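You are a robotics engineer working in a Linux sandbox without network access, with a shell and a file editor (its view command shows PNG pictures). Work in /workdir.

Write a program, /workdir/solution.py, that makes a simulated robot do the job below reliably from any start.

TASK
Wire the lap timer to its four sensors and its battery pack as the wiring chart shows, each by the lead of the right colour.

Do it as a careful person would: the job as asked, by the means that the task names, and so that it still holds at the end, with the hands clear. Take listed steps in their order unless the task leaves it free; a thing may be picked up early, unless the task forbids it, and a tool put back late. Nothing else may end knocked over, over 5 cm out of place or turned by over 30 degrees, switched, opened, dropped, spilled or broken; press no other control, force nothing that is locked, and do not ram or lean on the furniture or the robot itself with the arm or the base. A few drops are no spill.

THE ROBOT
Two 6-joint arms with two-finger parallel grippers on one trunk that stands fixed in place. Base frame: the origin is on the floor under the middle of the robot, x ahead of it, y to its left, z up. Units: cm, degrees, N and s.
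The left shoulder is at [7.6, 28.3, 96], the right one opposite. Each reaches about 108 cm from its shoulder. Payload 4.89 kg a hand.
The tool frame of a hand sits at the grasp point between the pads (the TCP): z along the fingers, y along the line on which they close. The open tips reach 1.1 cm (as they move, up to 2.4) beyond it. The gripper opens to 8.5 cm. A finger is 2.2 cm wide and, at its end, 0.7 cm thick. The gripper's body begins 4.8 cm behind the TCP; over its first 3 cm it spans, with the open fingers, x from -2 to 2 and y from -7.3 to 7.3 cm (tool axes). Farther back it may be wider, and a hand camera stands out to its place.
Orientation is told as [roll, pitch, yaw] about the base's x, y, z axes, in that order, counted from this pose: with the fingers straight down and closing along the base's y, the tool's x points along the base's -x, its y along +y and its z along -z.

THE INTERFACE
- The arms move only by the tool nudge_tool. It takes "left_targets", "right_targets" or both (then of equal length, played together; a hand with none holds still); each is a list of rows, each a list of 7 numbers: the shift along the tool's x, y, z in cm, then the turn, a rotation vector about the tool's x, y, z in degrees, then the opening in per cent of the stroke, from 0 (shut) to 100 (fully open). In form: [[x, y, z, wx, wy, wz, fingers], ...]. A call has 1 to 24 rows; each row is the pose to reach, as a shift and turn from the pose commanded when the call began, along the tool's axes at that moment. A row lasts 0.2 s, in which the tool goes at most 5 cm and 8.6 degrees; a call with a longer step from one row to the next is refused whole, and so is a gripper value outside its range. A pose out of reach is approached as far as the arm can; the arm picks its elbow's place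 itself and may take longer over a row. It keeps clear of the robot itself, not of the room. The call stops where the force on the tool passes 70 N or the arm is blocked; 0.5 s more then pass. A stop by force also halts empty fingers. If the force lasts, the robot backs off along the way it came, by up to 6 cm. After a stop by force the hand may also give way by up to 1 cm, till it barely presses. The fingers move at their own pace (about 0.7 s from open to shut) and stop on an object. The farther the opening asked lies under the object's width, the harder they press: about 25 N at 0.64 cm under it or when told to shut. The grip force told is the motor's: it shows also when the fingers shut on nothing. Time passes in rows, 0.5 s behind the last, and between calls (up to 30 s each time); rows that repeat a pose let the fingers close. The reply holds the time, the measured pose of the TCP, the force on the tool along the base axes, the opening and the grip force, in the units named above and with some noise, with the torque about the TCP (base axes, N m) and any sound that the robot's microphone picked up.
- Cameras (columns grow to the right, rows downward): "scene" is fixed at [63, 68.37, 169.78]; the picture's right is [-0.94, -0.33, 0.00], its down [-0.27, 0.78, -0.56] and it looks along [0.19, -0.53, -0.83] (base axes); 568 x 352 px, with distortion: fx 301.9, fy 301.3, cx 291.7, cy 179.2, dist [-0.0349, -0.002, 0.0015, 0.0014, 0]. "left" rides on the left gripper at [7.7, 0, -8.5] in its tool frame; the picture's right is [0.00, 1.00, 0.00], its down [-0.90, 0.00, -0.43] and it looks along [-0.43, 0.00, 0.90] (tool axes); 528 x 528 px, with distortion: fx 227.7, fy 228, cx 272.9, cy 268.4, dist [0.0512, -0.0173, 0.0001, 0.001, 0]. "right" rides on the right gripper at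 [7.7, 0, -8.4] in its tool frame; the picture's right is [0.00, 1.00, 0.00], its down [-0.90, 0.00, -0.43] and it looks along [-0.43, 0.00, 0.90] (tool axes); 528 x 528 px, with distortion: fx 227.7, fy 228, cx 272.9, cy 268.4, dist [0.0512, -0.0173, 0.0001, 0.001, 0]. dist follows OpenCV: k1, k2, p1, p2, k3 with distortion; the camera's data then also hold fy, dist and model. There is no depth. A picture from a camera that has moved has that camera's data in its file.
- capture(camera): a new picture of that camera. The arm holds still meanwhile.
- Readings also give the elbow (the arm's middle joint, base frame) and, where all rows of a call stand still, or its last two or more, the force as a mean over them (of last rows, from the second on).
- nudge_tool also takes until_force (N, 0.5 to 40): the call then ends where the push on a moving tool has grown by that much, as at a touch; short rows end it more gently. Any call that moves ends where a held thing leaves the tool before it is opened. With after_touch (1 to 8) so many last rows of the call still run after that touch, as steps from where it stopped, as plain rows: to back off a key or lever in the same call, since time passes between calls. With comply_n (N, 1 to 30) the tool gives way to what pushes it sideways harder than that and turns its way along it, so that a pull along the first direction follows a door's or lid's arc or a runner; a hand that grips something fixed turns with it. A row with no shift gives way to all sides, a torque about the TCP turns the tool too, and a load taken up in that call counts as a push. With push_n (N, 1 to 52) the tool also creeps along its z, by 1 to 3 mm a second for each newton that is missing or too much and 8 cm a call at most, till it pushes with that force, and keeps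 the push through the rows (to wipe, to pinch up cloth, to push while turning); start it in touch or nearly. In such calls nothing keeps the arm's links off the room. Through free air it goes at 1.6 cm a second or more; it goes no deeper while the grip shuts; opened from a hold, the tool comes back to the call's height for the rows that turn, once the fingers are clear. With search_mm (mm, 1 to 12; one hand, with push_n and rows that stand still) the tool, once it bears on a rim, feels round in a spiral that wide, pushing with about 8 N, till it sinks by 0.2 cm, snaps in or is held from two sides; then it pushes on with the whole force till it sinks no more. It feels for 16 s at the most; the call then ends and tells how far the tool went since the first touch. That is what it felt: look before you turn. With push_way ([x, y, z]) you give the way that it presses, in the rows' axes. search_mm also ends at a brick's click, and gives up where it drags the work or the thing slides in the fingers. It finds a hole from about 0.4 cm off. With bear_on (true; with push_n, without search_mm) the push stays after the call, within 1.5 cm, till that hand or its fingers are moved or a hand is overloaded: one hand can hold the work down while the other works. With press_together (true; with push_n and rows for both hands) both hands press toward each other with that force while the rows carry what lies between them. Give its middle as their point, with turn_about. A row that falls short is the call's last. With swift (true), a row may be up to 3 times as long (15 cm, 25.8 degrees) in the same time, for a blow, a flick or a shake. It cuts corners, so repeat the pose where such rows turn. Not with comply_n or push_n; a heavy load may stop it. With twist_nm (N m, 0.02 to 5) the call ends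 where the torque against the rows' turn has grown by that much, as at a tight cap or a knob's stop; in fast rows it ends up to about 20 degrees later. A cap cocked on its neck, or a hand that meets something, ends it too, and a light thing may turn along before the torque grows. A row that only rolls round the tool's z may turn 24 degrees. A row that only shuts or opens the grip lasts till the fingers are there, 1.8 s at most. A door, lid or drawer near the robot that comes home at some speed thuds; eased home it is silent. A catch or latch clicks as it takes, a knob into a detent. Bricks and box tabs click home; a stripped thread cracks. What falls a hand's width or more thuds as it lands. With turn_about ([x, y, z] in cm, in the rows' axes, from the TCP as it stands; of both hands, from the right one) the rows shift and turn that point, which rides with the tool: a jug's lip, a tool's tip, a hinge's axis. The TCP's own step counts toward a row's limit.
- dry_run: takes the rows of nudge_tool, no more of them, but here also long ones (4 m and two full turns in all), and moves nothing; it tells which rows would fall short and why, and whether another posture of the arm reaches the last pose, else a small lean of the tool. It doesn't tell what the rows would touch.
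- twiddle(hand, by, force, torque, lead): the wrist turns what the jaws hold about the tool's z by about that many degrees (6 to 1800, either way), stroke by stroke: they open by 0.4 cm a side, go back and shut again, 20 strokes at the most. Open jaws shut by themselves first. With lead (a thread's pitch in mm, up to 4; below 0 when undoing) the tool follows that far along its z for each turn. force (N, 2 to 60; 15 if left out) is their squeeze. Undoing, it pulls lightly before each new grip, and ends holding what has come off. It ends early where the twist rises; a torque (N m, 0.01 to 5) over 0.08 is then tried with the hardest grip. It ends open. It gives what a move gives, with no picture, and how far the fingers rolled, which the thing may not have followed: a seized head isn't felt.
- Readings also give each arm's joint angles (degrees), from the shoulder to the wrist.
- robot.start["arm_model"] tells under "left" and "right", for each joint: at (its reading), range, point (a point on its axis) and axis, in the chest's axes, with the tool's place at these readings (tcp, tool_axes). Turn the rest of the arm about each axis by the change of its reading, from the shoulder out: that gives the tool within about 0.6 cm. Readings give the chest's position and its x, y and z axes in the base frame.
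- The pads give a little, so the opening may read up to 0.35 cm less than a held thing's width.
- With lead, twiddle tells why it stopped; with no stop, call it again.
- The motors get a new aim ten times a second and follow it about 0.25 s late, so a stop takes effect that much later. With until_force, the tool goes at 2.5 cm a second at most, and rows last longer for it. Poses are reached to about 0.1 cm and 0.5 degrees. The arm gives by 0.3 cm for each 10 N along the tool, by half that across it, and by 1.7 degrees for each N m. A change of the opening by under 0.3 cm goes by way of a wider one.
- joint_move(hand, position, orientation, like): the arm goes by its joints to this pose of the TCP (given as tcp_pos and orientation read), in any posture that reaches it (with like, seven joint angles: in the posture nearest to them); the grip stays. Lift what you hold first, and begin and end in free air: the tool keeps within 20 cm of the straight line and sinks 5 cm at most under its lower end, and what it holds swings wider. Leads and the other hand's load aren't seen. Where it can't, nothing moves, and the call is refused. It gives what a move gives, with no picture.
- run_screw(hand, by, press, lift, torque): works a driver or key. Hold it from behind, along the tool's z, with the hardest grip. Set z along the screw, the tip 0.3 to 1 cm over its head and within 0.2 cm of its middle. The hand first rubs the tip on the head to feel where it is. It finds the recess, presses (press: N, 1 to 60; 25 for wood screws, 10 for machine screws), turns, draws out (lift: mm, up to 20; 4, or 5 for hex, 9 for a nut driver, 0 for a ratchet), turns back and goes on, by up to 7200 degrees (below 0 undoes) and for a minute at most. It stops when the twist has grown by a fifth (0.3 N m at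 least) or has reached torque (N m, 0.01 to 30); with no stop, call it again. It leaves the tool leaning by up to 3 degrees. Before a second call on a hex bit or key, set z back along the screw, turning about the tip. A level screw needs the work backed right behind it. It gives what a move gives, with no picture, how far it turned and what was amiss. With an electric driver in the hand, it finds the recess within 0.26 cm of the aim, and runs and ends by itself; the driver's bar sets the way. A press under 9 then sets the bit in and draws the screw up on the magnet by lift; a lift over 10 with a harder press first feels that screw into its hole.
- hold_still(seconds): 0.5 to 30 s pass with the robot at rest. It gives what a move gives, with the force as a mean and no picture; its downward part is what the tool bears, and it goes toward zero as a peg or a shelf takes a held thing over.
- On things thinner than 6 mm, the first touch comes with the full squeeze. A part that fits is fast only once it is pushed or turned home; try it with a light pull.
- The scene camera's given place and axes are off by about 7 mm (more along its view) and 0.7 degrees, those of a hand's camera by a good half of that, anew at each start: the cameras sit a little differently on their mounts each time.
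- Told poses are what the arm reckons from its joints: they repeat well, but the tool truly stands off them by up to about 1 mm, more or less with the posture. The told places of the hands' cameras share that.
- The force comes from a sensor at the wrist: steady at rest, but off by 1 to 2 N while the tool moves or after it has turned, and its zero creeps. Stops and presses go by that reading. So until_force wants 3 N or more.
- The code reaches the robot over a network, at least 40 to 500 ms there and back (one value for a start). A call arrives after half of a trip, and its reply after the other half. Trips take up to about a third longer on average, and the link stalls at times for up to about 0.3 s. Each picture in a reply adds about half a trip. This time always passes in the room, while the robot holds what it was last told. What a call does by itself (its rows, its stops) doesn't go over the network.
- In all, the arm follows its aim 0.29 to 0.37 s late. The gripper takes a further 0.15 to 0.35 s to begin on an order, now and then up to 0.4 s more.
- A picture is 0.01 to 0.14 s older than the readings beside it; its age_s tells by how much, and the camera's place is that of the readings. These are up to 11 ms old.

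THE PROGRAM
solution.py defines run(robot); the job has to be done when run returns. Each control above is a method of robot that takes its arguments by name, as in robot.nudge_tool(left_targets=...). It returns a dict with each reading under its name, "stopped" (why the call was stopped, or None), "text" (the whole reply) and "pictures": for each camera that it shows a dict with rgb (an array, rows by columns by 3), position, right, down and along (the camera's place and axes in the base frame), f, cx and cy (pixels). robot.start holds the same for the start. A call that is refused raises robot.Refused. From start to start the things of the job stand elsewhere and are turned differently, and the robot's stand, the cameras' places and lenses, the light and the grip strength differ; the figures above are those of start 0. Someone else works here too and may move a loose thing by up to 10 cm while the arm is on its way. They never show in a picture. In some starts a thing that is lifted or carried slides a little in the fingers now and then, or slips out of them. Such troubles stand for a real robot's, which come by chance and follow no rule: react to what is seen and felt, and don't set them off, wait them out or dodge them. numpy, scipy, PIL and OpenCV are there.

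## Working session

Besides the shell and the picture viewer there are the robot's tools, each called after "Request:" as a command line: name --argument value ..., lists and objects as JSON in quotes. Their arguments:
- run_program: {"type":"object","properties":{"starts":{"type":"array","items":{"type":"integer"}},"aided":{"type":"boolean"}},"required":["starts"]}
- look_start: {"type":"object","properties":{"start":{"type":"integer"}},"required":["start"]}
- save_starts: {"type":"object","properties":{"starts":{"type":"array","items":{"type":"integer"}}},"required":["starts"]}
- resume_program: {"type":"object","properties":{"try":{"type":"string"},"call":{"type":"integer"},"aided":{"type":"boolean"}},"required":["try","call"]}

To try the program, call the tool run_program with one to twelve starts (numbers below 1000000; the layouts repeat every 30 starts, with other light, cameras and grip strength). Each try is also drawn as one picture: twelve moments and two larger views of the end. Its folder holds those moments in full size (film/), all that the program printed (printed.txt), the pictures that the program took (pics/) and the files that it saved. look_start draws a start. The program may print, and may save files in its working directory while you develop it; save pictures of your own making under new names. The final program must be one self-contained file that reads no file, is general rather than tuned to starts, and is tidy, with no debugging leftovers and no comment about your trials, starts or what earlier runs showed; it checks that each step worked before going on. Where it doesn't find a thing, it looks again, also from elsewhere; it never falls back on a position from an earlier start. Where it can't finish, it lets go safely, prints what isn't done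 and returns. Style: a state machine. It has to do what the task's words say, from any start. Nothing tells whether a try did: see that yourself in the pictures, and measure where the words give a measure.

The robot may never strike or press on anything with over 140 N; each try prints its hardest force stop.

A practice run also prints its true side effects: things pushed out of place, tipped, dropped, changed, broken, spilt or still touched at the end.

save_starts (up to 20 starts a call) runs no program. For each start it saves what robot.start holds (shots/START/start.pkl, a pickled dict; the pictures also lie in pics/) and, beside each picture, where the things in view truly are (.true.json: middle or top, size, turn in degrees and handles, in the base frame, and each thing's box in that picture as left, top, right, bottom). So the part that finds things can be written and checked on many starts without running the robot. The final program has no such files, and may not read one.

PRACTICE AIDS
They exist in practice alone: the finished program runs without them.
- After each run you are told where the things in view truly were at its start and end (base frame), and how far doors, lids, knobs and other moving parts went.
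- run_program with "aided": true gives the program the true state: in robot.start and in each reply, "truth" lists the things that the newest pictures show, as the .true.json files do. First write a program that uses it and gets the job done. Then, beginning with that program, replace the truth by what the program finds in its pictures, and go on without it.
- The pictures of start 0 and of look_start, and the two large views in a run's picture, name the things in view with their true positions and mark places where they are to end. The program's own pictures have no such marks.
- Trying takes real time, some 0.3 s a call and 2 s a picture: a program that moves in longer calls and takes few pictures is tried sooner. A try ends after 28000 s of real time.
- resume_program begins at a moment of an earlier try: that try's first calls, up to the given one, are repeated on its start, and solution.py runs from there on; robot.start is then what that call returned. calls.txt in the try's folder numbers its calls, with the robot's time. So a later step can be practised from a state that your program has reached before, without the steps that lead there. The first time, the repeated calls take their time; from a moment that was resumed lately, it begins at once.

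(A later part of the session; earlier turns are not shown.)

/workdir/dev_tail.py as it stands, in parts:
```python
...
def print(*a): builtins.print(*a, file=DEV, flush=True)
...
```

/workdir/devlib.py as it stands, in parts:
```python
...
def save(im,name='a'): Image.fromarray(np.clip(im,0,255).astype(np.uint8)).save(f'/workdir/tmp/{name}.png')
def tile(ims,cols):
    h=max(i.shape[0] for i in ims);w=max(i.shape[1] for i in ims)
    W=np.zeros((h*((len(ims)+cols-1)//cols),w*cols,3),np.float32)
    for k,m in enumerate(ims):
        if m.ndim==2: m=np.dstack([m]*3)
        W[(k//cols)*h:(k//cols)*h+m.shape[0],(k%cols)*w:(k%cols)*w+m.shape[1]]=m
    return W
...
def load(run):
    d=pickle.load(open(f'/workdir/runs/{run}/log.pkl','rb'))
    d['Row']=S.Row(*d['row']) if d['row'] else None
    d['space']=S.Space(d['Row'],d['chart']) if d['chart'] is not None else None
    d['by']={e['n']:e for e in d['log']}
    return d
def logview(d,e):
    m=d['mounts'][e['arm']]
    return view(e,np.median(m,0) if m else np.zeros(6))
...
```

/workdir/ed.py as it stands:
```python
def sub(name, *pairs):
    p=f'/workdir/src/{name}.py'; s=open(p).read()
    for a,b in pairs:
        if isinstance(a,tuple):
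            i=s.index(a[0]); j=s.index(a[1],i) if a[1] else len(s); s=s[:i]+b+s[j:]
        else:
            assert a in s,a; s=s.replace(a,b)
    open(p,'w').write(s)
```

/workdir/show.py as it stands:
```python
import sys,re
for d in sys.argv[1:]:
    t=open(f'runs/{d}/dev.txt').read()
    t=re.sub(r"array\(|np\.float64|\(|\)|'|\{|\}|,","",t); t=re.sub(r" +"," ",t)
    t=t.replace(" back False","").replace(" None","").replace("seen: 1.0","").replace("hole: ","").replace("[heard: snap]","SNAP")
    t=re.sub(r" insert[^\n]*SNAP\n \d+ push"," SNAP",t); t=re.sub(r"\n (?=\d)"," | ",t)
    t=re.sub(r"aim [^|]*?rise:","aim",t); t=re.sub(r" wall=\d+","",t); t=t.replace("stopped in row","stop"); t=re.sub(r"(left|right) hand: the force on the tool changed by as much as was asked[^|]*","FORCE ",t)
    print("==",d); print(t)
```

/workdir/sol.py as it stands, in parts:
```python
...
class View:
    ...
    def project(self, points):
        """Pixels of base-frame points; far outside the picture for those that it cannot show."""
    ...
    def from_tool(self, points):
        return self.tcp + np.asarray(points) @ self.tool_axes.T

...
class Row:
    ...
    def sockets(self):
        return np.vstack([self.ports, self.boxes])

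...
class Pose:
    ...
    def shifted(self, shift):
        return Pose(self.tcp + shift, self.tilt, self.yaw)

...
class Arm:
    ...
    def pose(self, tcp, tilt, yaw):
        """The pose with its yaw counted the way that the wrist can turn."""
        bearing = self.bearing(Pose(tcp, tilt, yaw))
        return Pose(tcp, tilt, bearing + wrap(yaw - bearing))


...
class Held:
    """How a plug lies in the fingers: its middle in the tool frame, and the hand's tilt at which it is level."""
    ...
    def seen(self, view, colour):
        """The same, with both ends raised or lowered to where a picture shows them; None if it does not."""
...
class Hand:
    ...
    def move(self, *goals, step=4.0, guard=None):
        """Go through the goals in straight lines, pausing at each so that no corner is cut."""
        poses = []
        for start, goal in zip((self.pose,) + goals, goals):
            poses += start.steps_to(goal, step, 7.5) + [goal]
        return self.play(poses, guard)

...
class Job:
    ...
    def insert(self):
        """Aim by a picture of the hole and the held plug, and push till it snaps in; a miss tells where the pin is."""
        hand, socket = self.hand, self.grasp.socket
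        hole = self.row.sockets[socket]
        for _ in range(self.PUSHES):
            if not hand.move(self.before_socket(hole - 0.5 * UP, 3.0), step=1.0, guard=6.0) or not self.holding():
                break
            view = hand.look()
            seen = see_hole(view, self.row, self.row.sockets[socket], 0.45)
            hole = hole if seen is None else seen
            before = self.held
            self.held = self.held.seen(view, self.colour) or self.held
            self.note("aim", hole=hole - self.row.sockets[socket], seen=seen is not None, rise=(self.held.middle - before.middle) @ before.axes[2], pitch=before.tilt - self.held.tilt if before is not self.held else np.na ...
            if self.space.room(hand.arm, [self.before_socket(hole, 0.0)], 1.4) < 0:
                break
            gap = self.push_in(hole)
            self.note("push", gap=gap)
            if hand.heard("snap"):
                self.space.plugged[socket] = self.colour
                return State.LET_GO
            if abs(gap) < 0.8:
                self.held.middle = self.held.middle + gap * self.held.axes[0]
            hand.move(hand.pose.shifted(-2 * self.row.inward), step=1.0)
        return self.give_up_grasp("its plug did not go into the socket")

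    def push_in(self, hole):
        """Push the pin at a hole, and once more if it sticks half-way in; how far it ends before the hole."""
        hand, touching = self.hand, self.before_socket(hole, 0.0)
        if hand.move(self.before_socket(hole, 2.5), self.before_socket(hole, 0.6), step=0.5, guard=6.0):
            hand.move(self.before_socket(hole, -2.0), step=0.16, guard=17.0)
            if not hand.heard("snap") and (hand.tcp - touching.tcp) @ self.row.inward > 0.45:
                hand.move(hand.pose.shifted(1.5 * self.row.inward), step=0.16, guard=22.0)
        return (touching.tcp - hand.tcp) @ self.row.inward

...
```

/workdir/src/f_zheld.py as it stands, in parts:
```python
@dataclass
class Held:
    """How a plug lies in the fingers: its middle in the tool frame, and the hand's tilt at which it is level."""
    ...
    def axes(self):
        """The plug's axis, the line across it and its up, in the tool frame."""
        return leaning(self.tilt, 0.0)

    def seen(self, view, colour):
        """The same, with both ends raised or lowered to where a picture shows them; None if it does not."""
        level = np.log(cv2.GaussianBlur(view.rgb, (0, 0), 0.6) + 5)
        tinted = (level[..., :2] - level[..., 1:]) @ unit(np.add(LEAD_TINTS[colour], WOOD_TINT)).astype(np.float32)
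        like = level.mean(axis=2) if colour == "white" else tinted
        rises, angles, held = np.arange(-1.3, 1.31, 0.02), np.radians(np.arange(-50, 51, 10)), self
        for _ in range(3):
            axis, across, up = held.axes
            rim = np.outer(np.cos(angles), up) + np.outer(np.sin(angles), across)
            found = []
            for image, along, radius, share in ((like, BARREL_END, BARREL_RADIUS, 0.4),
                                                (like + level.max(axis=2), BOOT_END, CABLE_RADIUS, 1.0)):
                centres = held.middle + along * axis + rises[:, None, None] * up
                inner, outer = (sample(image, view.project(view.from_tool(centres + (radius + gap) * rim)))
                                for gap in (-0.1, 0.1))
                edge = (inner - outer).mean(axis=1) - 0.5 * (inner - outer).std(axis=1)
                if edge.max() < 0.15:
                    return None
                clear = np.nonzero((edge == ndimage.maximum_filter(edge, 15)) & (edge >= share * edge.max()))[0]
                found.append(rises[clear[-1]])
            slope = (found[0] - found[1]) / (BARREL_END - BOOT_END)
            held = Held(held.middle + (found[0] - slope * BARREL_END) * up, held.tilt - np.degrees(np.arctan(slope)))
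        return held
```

Request:
run_program --starts '[3,4,6,7,9,10,11,12]' --aided true

```text
start 3: the program ran to its end; ended at 836 s after 267 calls; force stops 0; side effects: none; picture: runs/017_start3/film.png
truly, at the start (base frame, cm): blue lead middle [85.4, -49.0, 74.3]; blue plug middle [94.3, -38.2, 74.7], turned -51.0 degrees; blue plug middle [97.9, -42.7, 74.7], turned -51.0 degrees; red lead middle [83.0, 33.5, 74.3]; red plug middle [96.9, 31.4, 74.7], turned -110.0 degrees; red plug middle [94.8, 26.0, 74.7], turned -110.0 degrees; white lead middle [95.9, 44.5, 74.5]; white plug middle [105.5, 54.1, 74.7], turned -54.0 degrees; white plug middle [108.9, 49.4, 74.7], turned -54.0 degrees; green lead middle [84.8, 47.2, 74.3]; green plug middle [98.7, 49.3, 74.7], turned -93.0 degrees; green plug middle [98.3, 43.5, 74.7], turned -93.0 degrees; yellow lead middle [84.3, -28.3, 74.3]; yellow plug middle [98.6, -27.6, 74.7], turned -106.0 degrees; yellow plug middle [97.0, -33.2, 74.7], turned -106.0 degrees
truly, at the end (base frame, cm): blue lead middle [73.5, 16.6, 75.5]; blue plug middle [85.6, 10.8, 77.6], turned -90.0 degrees; blue plug middle [85.6, 23.0, 77.6], turned -90.0 degrees; red lead middle [75.9, -3.8, 76.6]; red plug middle [85.6, 7.4, 77.6], turned -89.0 degrees; red plug middle [85.6, -9.5, 77.6], turned -90.0 degrees; white lead middle [73.5, 9.6, 76.4]; white plug middle [85.6, 16.5, 77.6], turned -90.0 degrees; white plug middle [85.6, 4.0, 77.6], turned 90.0 degrees; green lead middle [73.7, -9.7, 76.6]; green plug middle [85.6, -22.5, 77.6], turned -91.0 degrees; green plug middle [85.6, 0.6, 77.6], turned -90.0 degrees; yellow lead middle [74.4, -8.9, 76.5]; yellow plug middle [85.6, -2.8, 77.6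], turned 91.0 degrees; yellow plug middle [85.6, -16.0, 77.6], turned -90.0 degrees
{'red': 2, 'green': 2, 'blue': 2, 'yellow': 2, 'white': 2} 10

start 4: the program ran to its end; ended at 1000 s after 311 calls; force stops 0; side effects: none; picture: runs/017_start4/film.png
truly, at the start (base frame, cm): blue lead middle [85.5, -48.7, 74.4]; blue plug middle [99.8, -50.5, 74.7], turned -88.0 degrees; red lead middle [91.0, 19.7, 77.0]; red plug middle [101.5, 27.1, 74.7], turned -70.0 degrees; red plug middle [103.5, 21.6, 74.7], turned -70.0 degrees; white lead middle [94.1, 47.6, 74.3]; white plug middle [108.0, 45.7, 74.7], turned -110.0 degrees; white plug middle [106.0, 40.3, 74.7], turned -110.0 degrees; green lead middle [85.5, 33.0, 74.3]; green plug middle [98.6, 38.1, 74.7], turned -81.0 degrees; green plug middle [99.5, 32.4, 74.7], turned -81.0 degrees; yellow lead middle [86.8, -42.1, 74.3]; yellow plug middle [98.6, -34.5, 74.7], turned -68.0 degrees; yellow plug middle [100.5, -39.9, 74.7], turned -74.0 degrees
truly, at the end (base frame, cm): blue lead middle [68.5, 11.8, 75.4]; blue plug middle [80.6, 5.8, 77.6], turned -90.0 degrees; blue plug middle [80.6, 18.0, 77.6], turned -89.0 degrees; red lead middle [69.1, -7.2, 75.7]; red plug middle [80.6, 2.4, 77.6], turned -90.0 degrees; red plug middle [80.6, -14.5, 77.6], turned -89.0 degrees; white lead middle [68.4, 5.3, 75.2]; white plug middle [80.6, -1.0, 77.5], turned -91.0 degrees; white plug middle [80.6, 11.5, 77.6], turned -90.0 degrees; green lead middle [70.4, -16.0, 75.4]; green plug middle [80.6, -27.5, 77.6], turned -90.0 degrees; green plug middle [80.6, -4.4, 77.6], turned -90.0 degrees; yellow lead middle [74.3, -7.2, 75.4]; yellow plug middle [80.6, -7.8, 77.6], turned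 -90.0 degrees; yellow plug middle [80.6, -21.0, 77.6], turned -91.0 degrees
{'red': 2, 'green': 2, 'blue': 2, 'yellow': 2, 'white': 3} 10

start 6: the program ran to its end; ended at 1100 s after 292 calls; force stops 0; side effects: none; picture: runs/017_start6/film.png
truly, at the start (base frame, cm): blue lead middle [84.2, -52.2, 74.4]; blue plug middle [98.2, -52.8, 74.7], turned -98.0 degrees; blue plug middle [96.7, -58.2, 74.7], turned -103.0 degrees; red lead middle [79.4, 20.7, 74.3]; red plug middle [92.9, 20.9, 74.7], turned -92.0 degrees; red plug middle [92.7, 15.2, 74.7], turned -92.0 degrees; white lead middle [96.7, 36.9, 74.3]; white plug middle [110.7, 37.4, 74.7], turned -100.0 degrees; white plug middle [109.7, 31.7, 74.7], turned -100.0 degrees; green lead middle [95.6, 25.4, 74.3]; green plug middle [109.6, 26.6, 74.7], turned -97.0 degrees; green plug middle [108.9, 20.8, 74.7], turned -97.0 degrees; yellow lead middle [89.2, -48.2, 74.3]; yellow plug middle [100.6, -40.8, 74.7], turned -74.0 degrees; yellow plug middle [103.3, -46.1, 74.7], turned -72.0 degrees
truly, at the end (base frame, cm): blue lead middle [68.6, 5.9, 76.2]; blue plug middle [80.6, 13.0, 77.6], turned 90.0 degrees; blue plug middle [80.6, 0.8, 77.6], turned -90.0 degrees; red lead middle [68.9, -10.8, 76.2]; red plug middle [80.6, -2.6, 77.6], turned -90.0 degrees; red plug middle [80.6, -19.5, 77.6], turned 90.0 degrees; white lead middle [68.7, 3.7, 76.2]; white plug middle [80.6, -6.0, 77.6], turned -90.0 degrees; white plug middle [80.6, 6.5, 77.6], turned -90.0 degrees; green lead middle [72.5, -21.8, 77.3]; green plug middle [80.6, -9.4, 77.6], turned -90.0 degrees; green plug middle [80.6, -32.5, 77.5], turned -91.0 degrees; yellow lead middle [73.0, -12.8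, 75.3]; yellow plug middle [80.6, -12.8, 77.6], turned -90.0 degrees; yellow plug middle [80.6, -26.0, 77.6], turned -90.0 degrees
{'red': 2, 'green': 3, 'blue': 2, 'yellow': 2, 'white': 2} 10

start 7: the program ran to its end; ended at 864 s after 268 calls; force stops 0; side effects: none; picture: runs/017_start7/film.png
truly, at the start (base frame, cm): blue lead middle [97.5, -36.3, 74.3]; blue plug middle [110.1, -29.4, 74.7], turned -99.0 degrees; blue plug middle [109.2, -35.1, 74.7], turned -99.0 degrees; red lead middle [78.1, 28.0, 74.3]; red plug middle [90.6, 34.3, 74.7], turned -75.0 degrees; red plug middle [92.1, 28.7, 74.7], turned -77.0 degrees; white lead middle [80.6, 50.2, 74.3]; white plug middle [94.2, 53.7, 74.7], turned -88.0 degrees; white plug middle [94.4, 47.8, 74.7], turned -88.0 degrees; green lead middle [85.9, 43.7, 74.3]; green plug middle [100.4, 43.2, 74.7], turned -120.0 degrees; green plug middle [97.5, 38.2, 74.7], turned -120.0 degrees; yellow lead middle [86.5, -28.7, 74.3]; yellow plug middle [100.8, -27.7, 74.7], turned -106.0 degrees; yellow plug middle [99.2, -33.3, 74.7], turned -106.0 degrees
truly, at the end (base frame, cm): blue lead middle [69.6, 13.3, 77.2]; blue plug middle [80.6, 23.0, 77.6], turned -90.0 degrees; blue plug middle [80.6, 10.8, 77.6], turned -90.0 degrees; red lead middle [69.2, -1.3, 75.8]; red plug middle [80.6, 7.4, 77.6], turned -90.0 degrees; red plug middle [80.6, -9.5, 77.5], turned 84.0 degrees; white lead middle [71.6, 4.4, 75.4]; white plug middle [80.6, 16.5, 77.6], turned -90.0 degrees; white plug middle [80.6, 4.0, 77.6], turned -91.0 degrees; green lead middle [70.4, -10.5, 75.7]; green plug middle [80.6, -22.5, 77.6], turned -91.0 degrees; green plug middle [80.6, 0.6, 77.6],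 turned -90.0 degrees; yellow lead middle [68.6, -7.6, 75.7]; yellow plug middle [80.6, -16.0, 77.6], turned -90.0 degrees; yellow plug middle [80.6, -2.8, 77.6], turned -90.0 degrees
{'red': 2, 'green': 2, 'blue': 2, 'yellow': 2, 'white': 2} 10

start 9: the program ran to its end; ended at 893 s after 268 calls; force stops 0; side effects: none; picture: runs/017_start9/film.png
truly, at the start (base frame, cm): blue lead middle [82.4, -46.4, 74.3]; blue plug middle [95.8, -42.6, 74.7], turned -86.0 degrees; blue plug middle [96.2, -48.4, 74.7], turned -86.0 degrees; red lead middle [80.5, 34.1, 74.3]; red plug middle [93.7, 29.2, 74.7], turned -122.0 degrees; red plug middle [90.6, 24.3, 74.7], turned -122.0 degrees; white lead middle [92.6, 43.0, 74.8]; white plug middle [105.3, 48.3, 74.7], turned -78.0 degrees; white plug middle [106.5, 42.6, 74.7], turned -78.0 degrees; green lead middle [81.6, 48.3, 74.3]; green plug middle [94.7, 43.3, 74.7], turned -123.0 degrees; green plug middle [91.5, 38.4, 74.7], turned -123.0 degrees; yellow lead middle [81.8, -29.9, 74.3]; yellow plug middle [94.5, -23.4, 74.7], turned -83.0 degrees; yellow plug middle [95.2, -29.2, 74.7], turned -83.0 degrees
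truly, at the end (base frame, cm): blue lead middle [69.3, 14.7, 76.2]; blue plug middle [80.6, 23.0, 77.6], turned 91.0 degrees; blue plug middle [80.6, 10.8, 77.6], turned -91.0 degrees; red lead middle [69.4, -1.5, 76.5]; red plug middle [80.6, 7.4, 77.6], turned -90.0 degrees; red plug middle [80.6, -9.5, 77.6], turned -90.0 degrees; white lead middle [68.4, 9.5, 76.5]; white plug middle [80.6, 16.5, 77.6], turned -90.0 degrees; white plug middle [80.6, 4.0, 77.6], turned 90.0 degrees; green lead middle [70.2, -11.4, 76.1]; green plug middle [80.6, 0.6, 77.5], turned -90.0 degrees; green plug middle [80.6, -22.5, 77.6], turned 88.0 degrees; yellow lead middle [68.9, -7.7, 77.1]; yellow plug middle [80.6, -2.8, 77.6], turned 87.0 degrees; yellow plug middle [80.6, -16.0, 77.6], turned -90.0 degrees
{'red': 2, 'green': 2, 'blue': 2, 'yellow': 2, 'white': 2} 10

start 10: the program ran to its end; ended at 1045 s after 322 calls; force stops 0; side effects: none; picture: runs/017_start10/film.png
truly, at the start (base frame, cm): blue lead middle [96.2, -42.8, 74.3]; blue plug middle [108.3, -35.9, 74.7], turned -72.0 degrees; blue plug middle [110.1, -41.4, 74.7], turned -72.0 degrees; red lead middle [85.3, 17.7, 74.3]; red plug middle [97.6, 19.1, 74.7], turned -74.0 degrees; red plug middle [99.2, 13.5, 74.7], turned -74.0 degrees; white lead middle [77.1, 34.2, 74.3]; white plug middle [87.2, 43.9, 74.7], turned -58.0 degrees; white plug middle [90.3, 38.9, 74.7], turned -58.0 degrees; green lead middle [91.2, 22.2, 74.3]; green plug middle [104.8, 24.8, 74.7], turned -93.0 degrees; green plug middle [104.5, 18.9, 74.7], turned -93.0 degrees; yellow lead middle [86.0, -37.7, 74.3]; yellow plug middle [97.3, -28.6, 74.7], turned -81.0 degrees; yellow plug middle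 [98.3, -34.3, 74.7], turned -81.0 degrees
truly, at the end (base frame, cm): blue lead middle [68.4, 7.0, 75.4]; blue plug middle [80.6, 0.8, 77.5], turned -90.0 degrees; blue plug middle [80.6, 13.0, 77.6], turned -90.0 degrees; red lead middle [69.0, -10.9, 75.8]; red plug middle [80.6, -19.5, 77.6], turned -90.0 degrees; red plug middle [80.6, -2.6, 77.6], turned -90.0 degrees; white lead middle [68.4, -0.6, 75.3]; white plug middle [80.6, -6.0, 77.6], turned -90.0 degrees; white plug middle [80.6, 6.5, 77.6], turned -90.0 degrees; green lead middle [70.6, -21.2, 76.3]; green plug middle [80.6, -9.4, 77.6], turned -90.0 degrees; green plug middle [80.6, -32.5, 77.6], turned 90.0 degrees; yellow lead middle [68.5, -19.3, 76.2]; yellow plug middle [80.6, -26.0, 77.6], turned -90.0 degrees; yellow plug middle [80.6, -12.8, 77.5], turned -90.0 degrees
{'red': 4, 'green': 2, 'blue': 2, 'yellow': 3, 'white': 2} 10

start 11: the program ran to its end; ended at 955 s after 270 calls; force stops 0; side effects: none; picture: runs/017_start11/film.png
truly, at the start (base frame, cm): blue lead middle [90.6, -53.6, 74.3]; blue plug middle [101.7, -45.2, 74.7], turned -65.0 degrees; blue plug middle [104.2, -50.4, 74.7], turned -65.0 degrees; red lead middle [87.1, 22.5, 74.3]; red plug middle [99.1, 25.3, 74.7], turned -67.0 degrees; red plug middle [101.4, 20.0, 74.7], turned -67.0 degrees; white lead middle [86.6, 54.6, 74.3]; white plug middle [100.5, 53.3, 74.7], turned -108.0 degrees; white plug middle [98.8, 47.7, 74.7], turned -108.0 degrees; green lead middle [83.0, 41.6, 74.3]; green plug middle [96.6, 38.4, 74.7], turned -115.0 degrees; green plug middle [94.1, 33.2, 74.7], turned -115.0 degrees; yellow lead middle [82.3, -35.4, 74.3]; yellow plug middle [91.2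, -24.5, 74.7], turned -59.0 degrees; yellow plug middle [94.2, -29.4, 74.7], turned -59.0 degrees
truly, at the end (base frame, cm): blue lead middle [68.6, 11.3, 75.4]; blue plug middle [80.6, 5.8, 77.6], turned -90.0 degrees; blue plug middle [80.6, 18.0, 77.6], turned -90.0 degrees; red lead middle [68.9, -5.0, 77.0]; red plug middle [80.6, 2.4, 77.6], turned -90.0 degrees; red plug middle [80.6, -14.5, 77.6], turned 89.0 degrees; white lead middle [68.5, 4.1, 75.4]; white plug middle [80.6, -1.0, 77.6], turned -90.0 degrees; white plug middle [80.6, 11.5, 77.6], turned -90.0 degrees; green lead middle [69.5, -15.1, 75.9]; green plug middle [80.6, -4.4, 77.6], turned -90.0 degrees; green plug middle [80.6, -27.5, 77.6], turned -90.0 degrees; yellow lead middle [68.7, -13.7, 76.8]; yellow plug middle [80.6, -7.8, 77.6], turned 91.0 degrees; yellow plug middle [80.6, -21.0, 77.6], turned -90.0 degrees
{'red': 2, 'green': 2, 'blue': 2, 'yellow': 2, 'white': 2} 10

start 12: the program ran to its end; ended at 876 s after 264 calls; force stops 0; side effects: none; picture: runs/017_start12/film.png
truly, at the start (base frame, cm): blue lead middle [96.7, -40.6, 74.3]; blue plug middle [110.6, -41.8, 74.7], turned -107.0 degrees; blue plug middle [109.0, -47.4, 74.7], turned -107.0 degrees; red lead middle [77.9, 36.5, 74.3]; red plug middle [91.8, 36.1, 74.7], turned -104.0 degrees; red plug middle [90.5, 30.4, 74.7], turned -103.0 degrees; white lead middle [93.1, 40.6, 74.3]; white plug middle [104.4, 45.1, 74.7], turned -56.0 degrees; white plug middle [107.6, 40.3, 74.7], turned -56.0 degrees; green lead middle [85.9, 30.5, 74.4]; green plug middle [99.3, 33.4, 74.7], turned -90.0 degrees; green plug middle [99.8, 27.8, 74.7], turned -91.0 degrees; yellow lead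 middle [85.4, -37.2, 74.4]; yellow plug middle [95.9, -28.1, 74.7], turned -61.0 degrees; yellow plug middle [98.8, -33.2, 74.7], turned -63.0 degrees
truly, at the end (base frame, cm): blue lead middle [68.2, 12.3, 76.3]; blue plug middle [80.6, 18.0, 77.6], turned 90.0 degrees; blue plug middle [80.6, 5.8, 77.6], turned -90.0 degrees; red lead middle [69.1, -6.0, 75.4]; red plug middle [80.6, -14.5, 77.6], turned -90.0 degrees; red plug middle [80.6, 2.4, 77.6], turned -90.0 degrees; white lead middle [68.2, 5.9, 76.0]; white plug middle [80.6, 11.5, 77.6], turned -90.0 degrees; white plug middle [80.6, -1.0, 77.6], turned 90.0 degrees; green lead middle [70.1, -15.5, 76.0]; green plug middle [80.6, -27.5, 77.6], turned -90.0 degrees; green plug middle [80.6, -4.4, 77.6], turned -90.0 degrees; yellow lead middle [68.6, -14.9, 75.3]; yellow plug middle [80.6, -21.0, 77.6], turned -90.0 degrees; yellow plug middle [80.6, -7.8, 77.6], turned -90.0 degrees
{'red': 2, 'green': 2, 'blue': 2, 'yellow': 2, 'white': 2} 10
```

```bash
cd /workdir && ls runs/017_start4 && python3 show.py 017_start{3,4,6,7,9,10,11,12} | grep -vE "^[0-9]+ t=[0-9]+ [a-z]+ [a-z]+ plug [^|]*\| [0-9]+ picked[^|]*\| [0-9]+ aim[^|]*\| [0-9]+ SNAP gap: [-0-9.]+$|^blue: |^All five|^$" | cut -c1-330
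```

```text
calls.txt
dev.txt
film
film.png
log.pkl
pics
printed.txt
solution.py
== 017_start3
end 267 t=836 red: 2 green: 2 blue: 2 yellow: 2 white: 2
== 017_start4
123 t=370 white left plug [106. 39.94] tilt 25 yaw -20 cost 0.2 6 | 130 picked w: 1.4 dz: 0.09 cost: 0.25 tilt: 25.0 | 136 aim 0.64 pitch: 17.24 | 139 push gap: -1.94 | 142 aim 0.0 pitch: nan | 145 push gap: -1.98 | 148 aim 0.0 pitch: nan | 151 push gap: -1.98 | 154 aim 0.0 pitch: nan | 157 push gap: -1.99
white lead: its plug did not go into the socket
end 311 t=1000 red: 2 green: 2 blue: 2 yellow: 2 white: 3
== 017_start6
214 t=779 green left plug [108.82 20.88] tilt 40 yaw -8 cost 4.0 [75.18 21.04] 0 | 221 picked w: 1.4 dz: 0.14 cost: 7.0 tilt: 40.0
end 292 t=1100 red: 2 green: 3 blue: 2 yellow: 2 white: 2
== 017_start7
end 268 t=864 red: 2 green: 2 blue: 2 yellow: 2 white: 2
== 017_start9
end 268 t=893 red: 2 green: 2 blue: 2 yellow: 2 white: 2
== 017_start10
168 t=561 red left cable 5 [95.05 12.26] tilt 15 yaw -43 cost 7.0 [77.37 28.21] -43
red lead: the fingers did not get down beside it | 173 picked w: 3.31 dz: 0.75 cost: 7.0 tilt: 15.0
180 t=586 red left cable 28 [75.61 20.82] tilt 0 yaw 65 cost 7.0 [69.56 46.51] 65 | 187 picked w: 0.31 dz: 0.05 cost: 7.0 tilt: 0.0
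247 t=804 yellow right cable 5 [ 92.48 -29.81] tilt 0 yaw -152 cost 7.0 [ 77.04 -52.49] -152 | 255 picked w: 0.31 dz: 0.11 cost: 7.0 tilt: 0.0
end 322 t=1045 red: 4 green: 2 blue: 2 yellow: 3 white: 2
== 017_start11
57 t=169 yellow right plug [ 71.41 -45.96] tilt 20 yaw -46 cost 0.0 4 | 64 picked w: 1.31 dz: 0.11 cost: 0.0 tilt: 20.0 | 69 aim 0.15 pitch: -0.6 | 71 push gap: 0.04 | 74 aim 0.02 pitch: 0.0 | 76 SNAP gap: -0.91
end 270 t=955 red: 2 green: 2 blue: 2 yellow: 2 white: 2
== 017_start12
end 264 t=876 red: 2 green: 2 blue: 2 yellow: 2 white: 2
```

View /workdir/runs/017_start4/film.png

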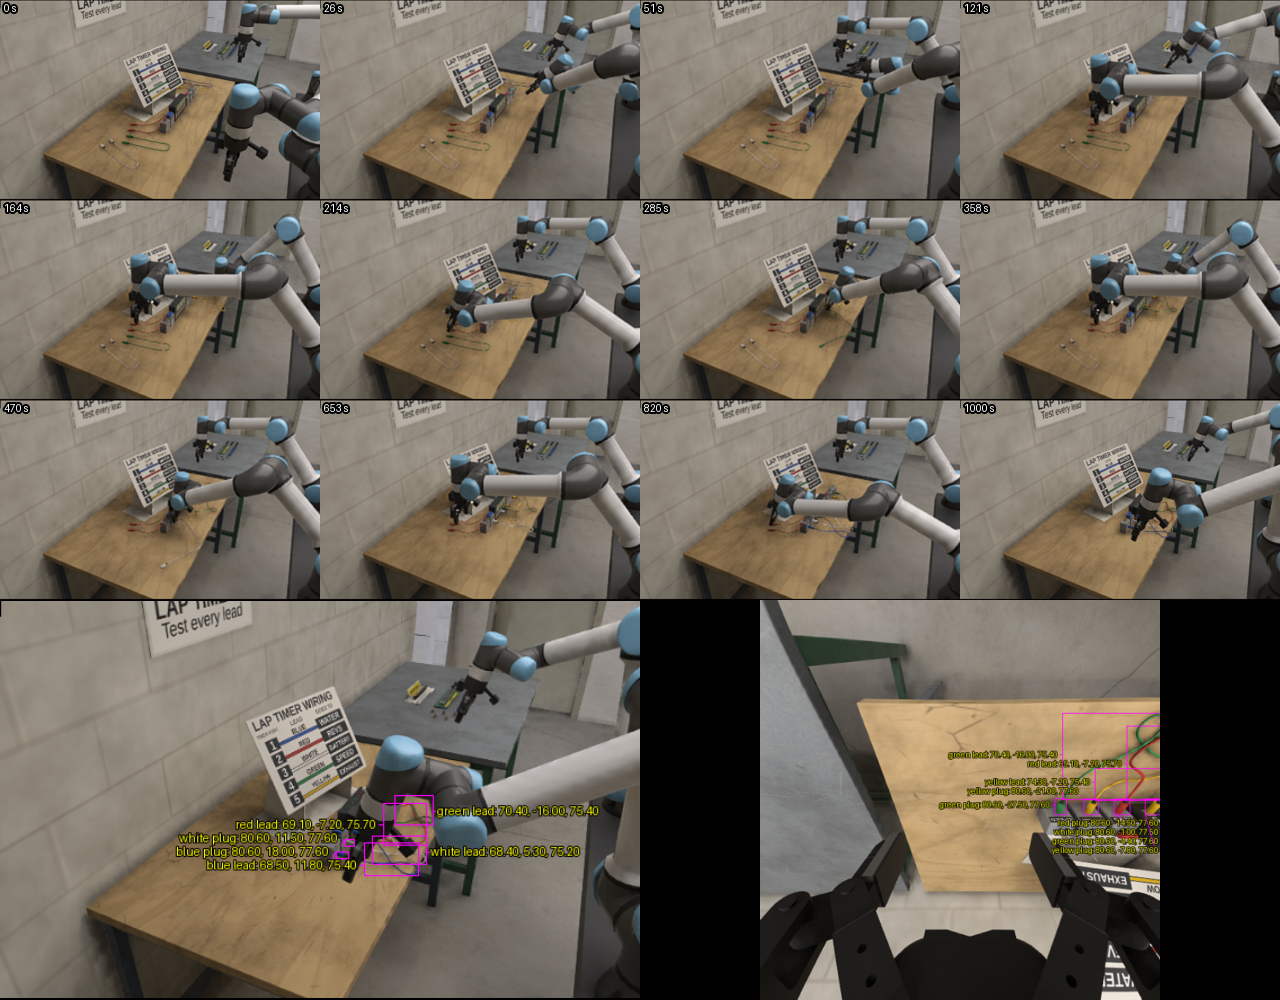

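```bash
cd /workdir && cat > t_calls.py <<'E'
from devlib import *
np.set_printoptions(linewidth=200,precision=2,suppress=True)
d=load(sys.argv[1])
for n in range(int(sys.argv[2]),int(sys.argv[3])):
    e=d['by'][n]; r=e['reading']
    if 'pic' in e:
        print(n,'pic',e['state'],[ (t['centre'],t['yaw'],t['tilt']) for t in e['truth'] or [] if t['name']==e['colour']+' plug']); continue
    h='left' if 'left_targets' in e['kw'] else 'right'
    print(n,e['state'],h[0],np.array(r[h+'_tcp_pos']),np.array(r[h+'_orientation']).round(),np.array(r[h+'_ft_force']),r[h+'_width'],(r['stopped'] or '')[:18],*[l for l in r['text'].splitlines() if 'heard' in l])
E
python3 t_calls.py 017_start4 126 172; python3 t_calls.py 017_start10 169 176; python3 - <<'E'
from devlib import *
ims=[]
for run,ns in (('017_start4',(136,142,148)),('017_start10',(171,))):
    d=load(run)
    for n in ns:
        while 'pic' not in d['by'][n]: n-=1
        ims.append(cv2.resize(np.ascontiguousarray(np.rot90(d['by'][n]['pic']['rgb'],2)[100:400,120:400]),None,fx=1.4,fy=1.4))
save(tile(ims,4))
E
```

```text
126 pick l [105.11  40.53  81.45] [ -0. -25. -20.] [-0.5 -1.1  1.6] 2.88 
127 pick l [105.11  40.53  77.52] [ -0. -26. -20.] [-0.2  0.1 -0.3] 2.88 
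128 pick l [105.1   40.52  76.53] [ -0. -26. -20.] [ 0.2 -0.3  0.4] 2.88 stopped in row 8 (
129 pick l [105.12  40.53  76.63] [ -0. -26. -20.] [ 0.   0.  -0.3] 2.88 
130 pick l [105.12  40.53  76.62] [ -0. -26. -20.] [ 0.   0.  -0.5] 1.4 
131 carry l [ 90.59  43.84 105.45] [ -0. -35. -10.] [ 0.8 -0.2 -1. ] 1.4 
132 carry l [ 79.12  54.91 126.95] [  0. -45.  -0.] [ 0.7 -0.3 -1.3] 1.4 
133 carry l [ 71.2   22.29 106.91] [  0. -31.  -0.] [-0.3  1.   0.1] 1.4 
134 carry l [75.3  11.49 82.39] [  0. -25.  -0.] [-0.5  0.1 -0.2] 1.4 
135 insert l [75.33 11.48 79.02] [  0. -25.  -0.] [ 0.4 -0.4 -0.2] 1.4 
136 pic insert [([72.4, 45.0, 74.7], -22.0, 90), ([76.3, 11.6, 77.1], -90.0, 90)]
137 insert l [77.96 11.47 79.26] [ 0. -7. -0.] [-0.7  0.2  0.3] 1.4 
138 insert l [79.53 11.49 79.23] [ 0. -7. -0.] [-2.3  0.6 -0.1] 1.4 stopped in row 16 
139 insert l [80.58 11.36 79.43] [-0. -6. -0.] [-19.    0.9   4.4] 1.28 
140 insert l [79.09 11.47 79.28] [-0. -8. -0.] [-0.2 -0.2 -0.2] 1.28 
141 insert l [75.68 11.44 78.72] [ 0. -9. -0.] [ 0.   0.  -0.2] 1.28 
142 pic insert [([72.2, 45.1, 74.6], -23.0, 90), ([75.7, 11.5, 76.6], -107.0, 44)]
143 insert l [78.08 11.36 79.23] [ 0. -9. -0.] [-0.6  0.2 -0.2] 1.28 
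144 insert l [80.46 11.36 79.24] [ 0. -8. -0.] [-7.7  0.   1.4] 1.28 
145 insert l [80.62 11.34 79.32] [ 0. -7. -0.] [-2.5  0.9  0.8] 1.28 stopped in row 8 (
146 insert l [78.7  11.33 79.29] [ 0. -7. -0.] [ 0.2  0.4 -0.3] 1.28 
147 insert l [75.73 11.46 78.69] [ 0. -8. -0.] [ 0.1 -0.1 -0.2] 1.28 
148 pic insert [([72.2, 45.1, 74.6], -23.0, 90), ([75.6, 11.5, 76.6], -107.0, 41)]
149 insert l [78.09 11.46 79.13] [ 0. -8. -0.] [-0.4 -0.1 -0.3] 1.28 
150 insert l [80.57 11.42 79.21] [ 0. -8. -0.] [-4.   0.5  0.5] 1.28 
151 insert l [80.62 11.45 79.11] [ 0. -7. -0.] [-1.9  0.1 -0.3] 1.28 stopped in row 7 (
152 insert l [78.71 11.42 79.16] [-0. -8. -0.] [ 0.2  0.5 -0.1] 1.28 
153 insert l [75.77 11.42 78.67] [ 0. -8. -0.] [ 0.2 -0.3 -0.1] 1.28 
154 pic insert [([72.2, 45.1, 74.6], -23.0, 90), ([75.7, 11.5, 76.5], -107.0, 41)]
155 insert l [78.1  11.44 79.18] [ 0. -9. -0.] [-0.6  0.4  0.1] 1.28 
156 insert l [80.54 11.41 79.27] [ 0. -8. -0.] [-6.6  0.5  0.4] 1.28 
157 insert l [80.63 11.38 79.26] [ 0. -7. -0.] [-1.4  0.4  0.5] 1.28 stopped in row 7 (
158 insert l [78.67 11.36 79.28] [ 0. -7. -0.] [0.9 0.3 0.2] 1.28 
159 set_aside l [70.42 28.19 82.35] [ -0. -25.   0.] [ 0.1 -0.6 -0.3] 1.28 
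160 set_aside l [75.7  39.44 82.33] [ -0. -25.   0.] [-0.2  0.6 -0.3] 1.28 
161 lay_down l [75.69 39.44 82.33] [ -0. -25.   0.] [-0.3  0.5 -0.3] 1.28 
162 lay_down l [75.69 39.43 77.5 ] [ -0. -25.   0.] [0.2 0.2 0. ] 1.28 
163 lay_down l [75.68 39.43 77.49] [ -0. -25.   0.] [ 0.1 -0.2  1.1] 1.28 stopped in row 3 (
164 lay_down l [75.68 39.42 77.54] [  0. -25.  -0.] [-0.2  0.  -0.1] 1.28 
165 let_go l [75.68 39.42 77.54] [  0. -25.  -0.] [-0.1 -0.2  0.3] 2.2 
166 let_go l [75.69 39.42 83.85] [  0. -25.  -0.] [ 0.  -0.3  0.1] 2.2 
167 survey l [74.64 -4.13 97.65] [ 0. -0. -0.] [-0.7  0.   1.1] 8.51 
168 pic survey [([71.7, 45.1, 74.6], -66.0, 90), ([76.1, 39.8, 74.7], -75.0, 90)]
169 survey l [84.91 41.79 97.9 ] [ 0. -0. -0.] [-1.   0.2  0.5] 8.51 
170 pic survey [([71.7, 45.1, 74.6], -66.0, 90), ([76.1, 39.8, 74.7], -75.0, 90)]
171 pic survey [([71.7, 45.1, 74.6], -66.0, 90), ([76.1, 39.8, 74.7], -75.0, 90)]
169 approach l [95.21 12.1  81.67] [  0. -16. -43.] [ 3.5 -0.1  1.8] 3.31 
170 pic approach [([97.6, 19.1, 74.7], -75.0, 90), ([99.2, 13.5, 74.7], -74.0, 90)]
171 pick l [95.42 12.3  81.64] [  0. -16. -43.] [ 3.1 -0.1  0.9] 3.31 
172 pick l [95.42 12.28 77.65] [  0. -16. -43.] [-0.4  0.1  0.2] 3.31 
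173 pick l [95.43 12.28 77.38] [  0. -16. -43.] [ 0.4 -0.2  0.9] 3.31 stopped in row 5 (
174 let_go l [95.44 12.28 77.39] [ -0. -16. -42.] [0.8 0.  0.7] 3.31 
175 let_go l [95.45 12.32 84.01] [ -0. -16. -42.] [ 0.6 -0.6  0.2] 3.31 
```

View /workdir/tmp/a.png

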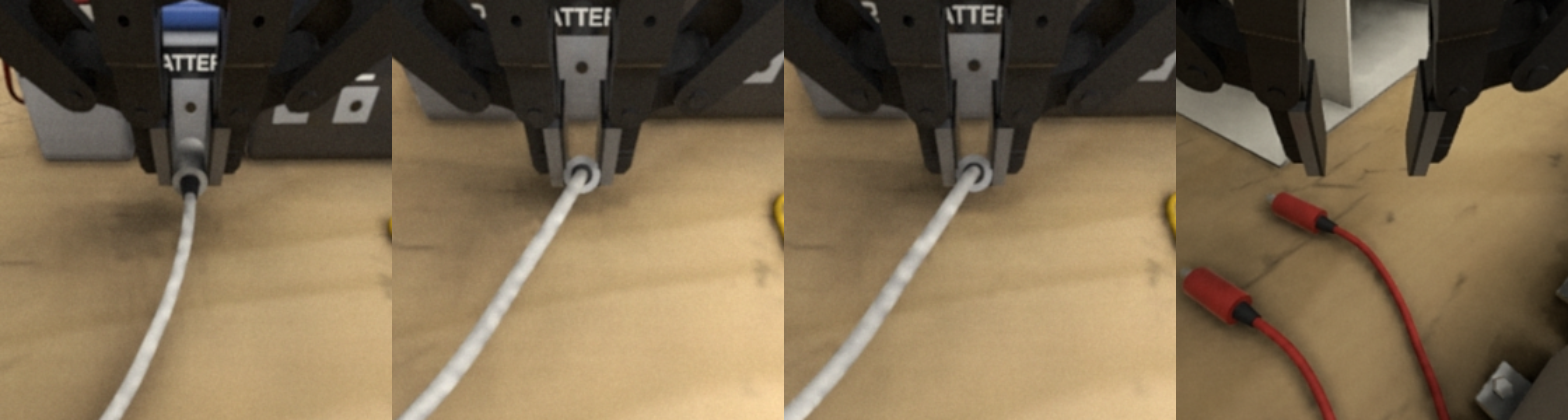

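```bash
cd /workdir && cat > t_x.py <<'E'
from devlib import *
import matplotlib; matplotlib.use('Agg')
E
python3 t_x.py 2>&1 | tail -1; cat > t_x.py <<'E'
from devlib import *
np.set_printoptions(linewidth=220,precision=2,suppress=True)
ims=[]
for run in sys.argv[1:]:
    d=load(run); last=-99
    for e in d['log']:
        if 'pic' in e and e['state']=='insert' and e['truth']:
            first=e['n']-last>7; last=e['n']
            if not first or e['colour']!='white': continue
            v=logview(d,e); sock=d['Row'].sockets[e['socket']]
            h=S.Held((sock-[5.4,0,0.5]-v.tcp)@v.tool_axes*[1,0,1],-e['reading'][e['arm']+'_orientation'][1]); c=v.from_tool(h.middle)
            t=min([t for t in e['truth'] if t['name']==e['colour']+' plug'],key=lambda t:np.linalg.norm(t['centre']-c))
            g=h.seen(v,'white'); u,w=v.project(c[None])[0].astype(int)
            im=cv2.resize(np.ascontiguousarray(np.rot90(v.rgb[w-30:w+50,u-22:u+22],2)),None,fx=3.4,fy=3.4,interpolation=cv2.INTER_CUBIC)
            im=im*200/np.percentile(im,99)
            cv2.putText(im,f"{t['tilt']-90} {'-' if g is None else round(h.tilt-g.tilt)}",(3,18),0,0.6,(0,255,0),2); ims.append(im)
save(tile(ims,10))
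E
python3 t_x.py 017_start{3,4,6,7,9,10,11,12} 015_start{1,2,23,24} 013_start{14,27,2}
```

```text
ModuleNotFoundError: No module named 'matplotlib'
```

View /workdir/tmp/a.png

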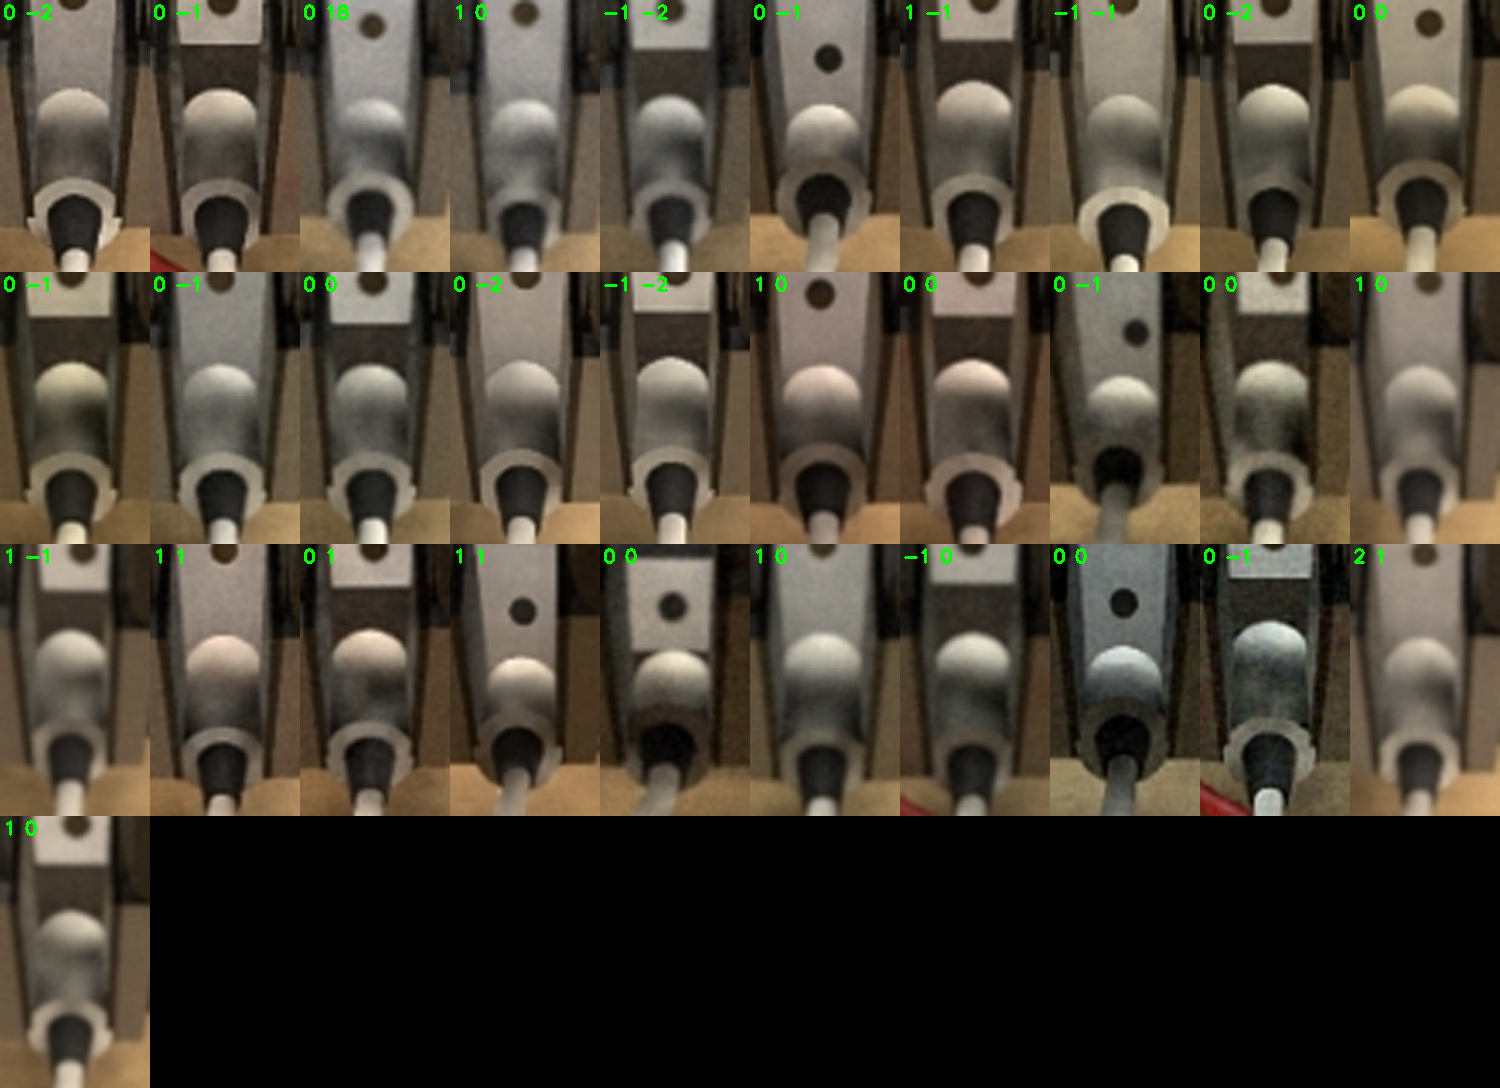

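```bash
cd /workdir && R="017_start3 017_start4 017_start6 017_start7 017_start9 017_start10 017_start11 017_start12 015_start1 015_start2 015_start23 015_start24 013_start14 013_start27 013_start2 013_start1"; python3 t_held3.py $R | grep -E "None|^1 seen|^0.7 seen|^\[ ?[-0-9].*\] \[|^[0-9]+ along|white"; cp src/f_zheld.py tmp/f_zheld.bak; python3 - <<'E'
from ed import sub
sub('f_zheld',("edge = (inner - outer).mean(axis=1) - 0.5 * (inner - outer).std(axis=1)","edge = np.sort(inner - outer, axis=1)[:, :7].mean(axis=1)"))
E
python3 t_held3.py $R | grep -E "None|^1 seen|^0.7 seen|^\[ ?[-0-9].*\] \[|^[0-9]+ along|white|^01.* [0-9]+ [a-z]+ "
```

```text
017_start9 139 white [-0.25  0.28  0.    0.18  0.   -0.05 -0.02]
159 along rise pitch | est rise, est pitch | row z err, seen z err
[ 0.01  0.03  0.19  0.03 -0.34 -0.03 -0.02] [0.13 0.1  1.78 0.12 2.33 0.05 0.05]
0.7 seen 0.006 0.113 [-0.16  0.17]
1 seen 0.0 0.142 [-0.22  0.19]
017_start3 205 green [-0.01  0.32  0.    0.22 -0.9  -0.09 -0.06]
017_start9 139 white [-0.25  0.28  0.    0.18  0.   -0.05 -0.02]
017_start9 250 yellow [-0.24  0.28  0.    0.29  2.11 -0.05  0.01]
015_start23 238 blue [-0.24  0.02 -5.   -0.08 -3.31  0.01  0.01]
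015_start24 69 red [-0.05 -0.09  4.   -0.11  2.11  0.02  0.02]
015_start24 198 green [-0.13  0.01  7.   -0.16  6.61  0.02  0.02]
013_start14 297 green [ 0.18 -0.11  7.   -0.08  3.31  0.04  0.01]
013_start27 88 green [-0.54  0.23 13.   -0.05 13.11 -0.1  -0.1 ]
013_start27 155 blue [ 0.13  0.04  6.   -0.    5.72 -0.1  -0.13]
013_start1 238 yellow [ -0.3    0.24 -10.     0.14  -7.19  -0.01  -0.07]
159 along rise pitch | est rise, est pitch | row z err, seen z err
[ 0.01  0.03  0.19  0.03 -0.53 -0.03 -0.02] [0.13 0.1  1.78 0.11 1.84 0.05 0.05]
0.7 seen 0.016 0.089 [-0.15  0.18]
1 seen 0.014 0.101 [-0.21  0.19]
```

```bash
cd /workdir && cat >> t_held3.py <<'E'
np.save('tmp/held.npy',E)
E
R="017_start3 017_start4 017_start6 017_start7 017_start9 017_start10 017_start11 017_start12 015_start1 015_start2 015_start23 015_start24 013_start14 013_start27 013_start2 013_start1"; python3 t_held3.py $R >/dev/null; python3 - <<'E'
import numpy as np
E=np.load('/workdir/tmp/held.npy'); k=2.4*np.pi/180
true=E[:,1]+k*E[:,2]; hz=np.where(np.isnan(E[:,6]),E[:,5],E[:,6])
soft=lambda x,t: np.sign(x)*np.maximum(abs(x)-t,0)
for a in (1,0.8,0.6):
    for t in (0,1,1.5):
        for b in (0,0.7):
            er=true-a*E[:,3]-k*soft(E[:,4]+b,t)+hz; print(a,t,b,er.mean().round(3),er.std().round(3),(abs(er)>0.18).sum(),abs(er).max().round(2))
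E
```

```text
1 0 0 0.014 0.101 15 0.31
1 0 0.7 -0.015 0.101 10 0.34
1 1 0 -0.001 0.096 9 0.27
1 1 0.7 -0.013 0.095 9 0.29
1 1.5 0 -0.006 0.097 11 0.27
1 1.5 0.7 -0.012 0.097 9 0.27
0.8 0 0 0.02 0.091 7 0.28
0.8 0 0.7 -0.01 0.091 6 0.31
0.8 1 0 0.004 0.087 3 0.24
0.8 1 0.7 -0.008 0.085 2 0.27
0.8 1.5 0 -0.001 0.088 4 0.24
0.8 1.5 0.7 -0.007 0.087 3 0.24
0.6 0 0 0.025 0.086 5 0.25
0.6 0 0.7 -0.005 0.086 4 0.28
0.6 1 0 0.01 0.082 3 0.21
0.6 1 0.7 -0.002 0.081 1 0.24
0.6 1.5 0 0.004 0.083 3 0.22
0.6 1.5 0.7 -0.002 0.082 2 0.22
```

```bash
cd /workdir && python3 - <<'E'
from ed import sub
sub('f_zheld',
('''        return held
''','''        rise = beyond((held.middle - self.middle) @ self.axes[2], 0.06)
        return Held(self.middle + rise * self.axes[2], self.tilt + beyond(held.tilt - self.tilt, 1.0))
'''),
('''@dataclass
class Held:''','''def beyond(value, noise):
    """What is left of a measured change when as much as may be noise is taken off."""
    return value - np.clip(value, -noise, noise)


@dataclass
class Held:'''))
sub('i_job',
('''            if abs(gap) < 0.8:
                self.held.middle = self.held.middle + gap * self.held.axes[0]
            hand.move(hand.pose.shifted(-2 * self.row.inward), step=1.0)
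''','''            hand.move(hand.pose.shifted(-3 * self.row.inward), step=1.0)
            if not -0.45 < gap < 0.9:
                break
            self.held.middle = self.held.middle + gap * self.held.axes[0]
'''),
('''and (hand.tcp - touching.tcp) @ self.row.inward > 0.45:''','''and 0.45 < (hand.tcp - touching.tcp) @ self.row.inward < 1.2:'''))
E
cat src/f_zheld.py | tail -8; R="017_start3 017_start4 017_start6 017_start7 017_start9 017_start10 017_start11 017_start12 015_start1 015_start2 015_start23 015_start24 013_start14 013_start27 013_start2 013_start1"; python3 t_held3.py $R | tail -2
```

```text
                if edge.max() < 0.15:
                    return None
                clear = np.nonzero((edge == ndimage.maximum_filter(edge, 15)) & (edge >= share * edge.max()))[0]
                found.append(rises[clear[-1]])
            slope = (found[0] - found[1]) / (BARREL_END - BOOT_END)
            held = Held(held.middle + (found[0] - slope * BARREL_END) * up, held.tilt - np.degrees(np.arctan(slope)))
        rise = beyond((held.middle - self.middle) @ self.axes[2], 0.06)
        return Held(self.middle + rise * self.axes[2], self.tilt + beyond(held.tilt - self.tilt, 1.0))
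1 row -0.013 0.081 [-0.16  0.17]
1 seen 0.004 0.086 [-0.16  0.17]
```

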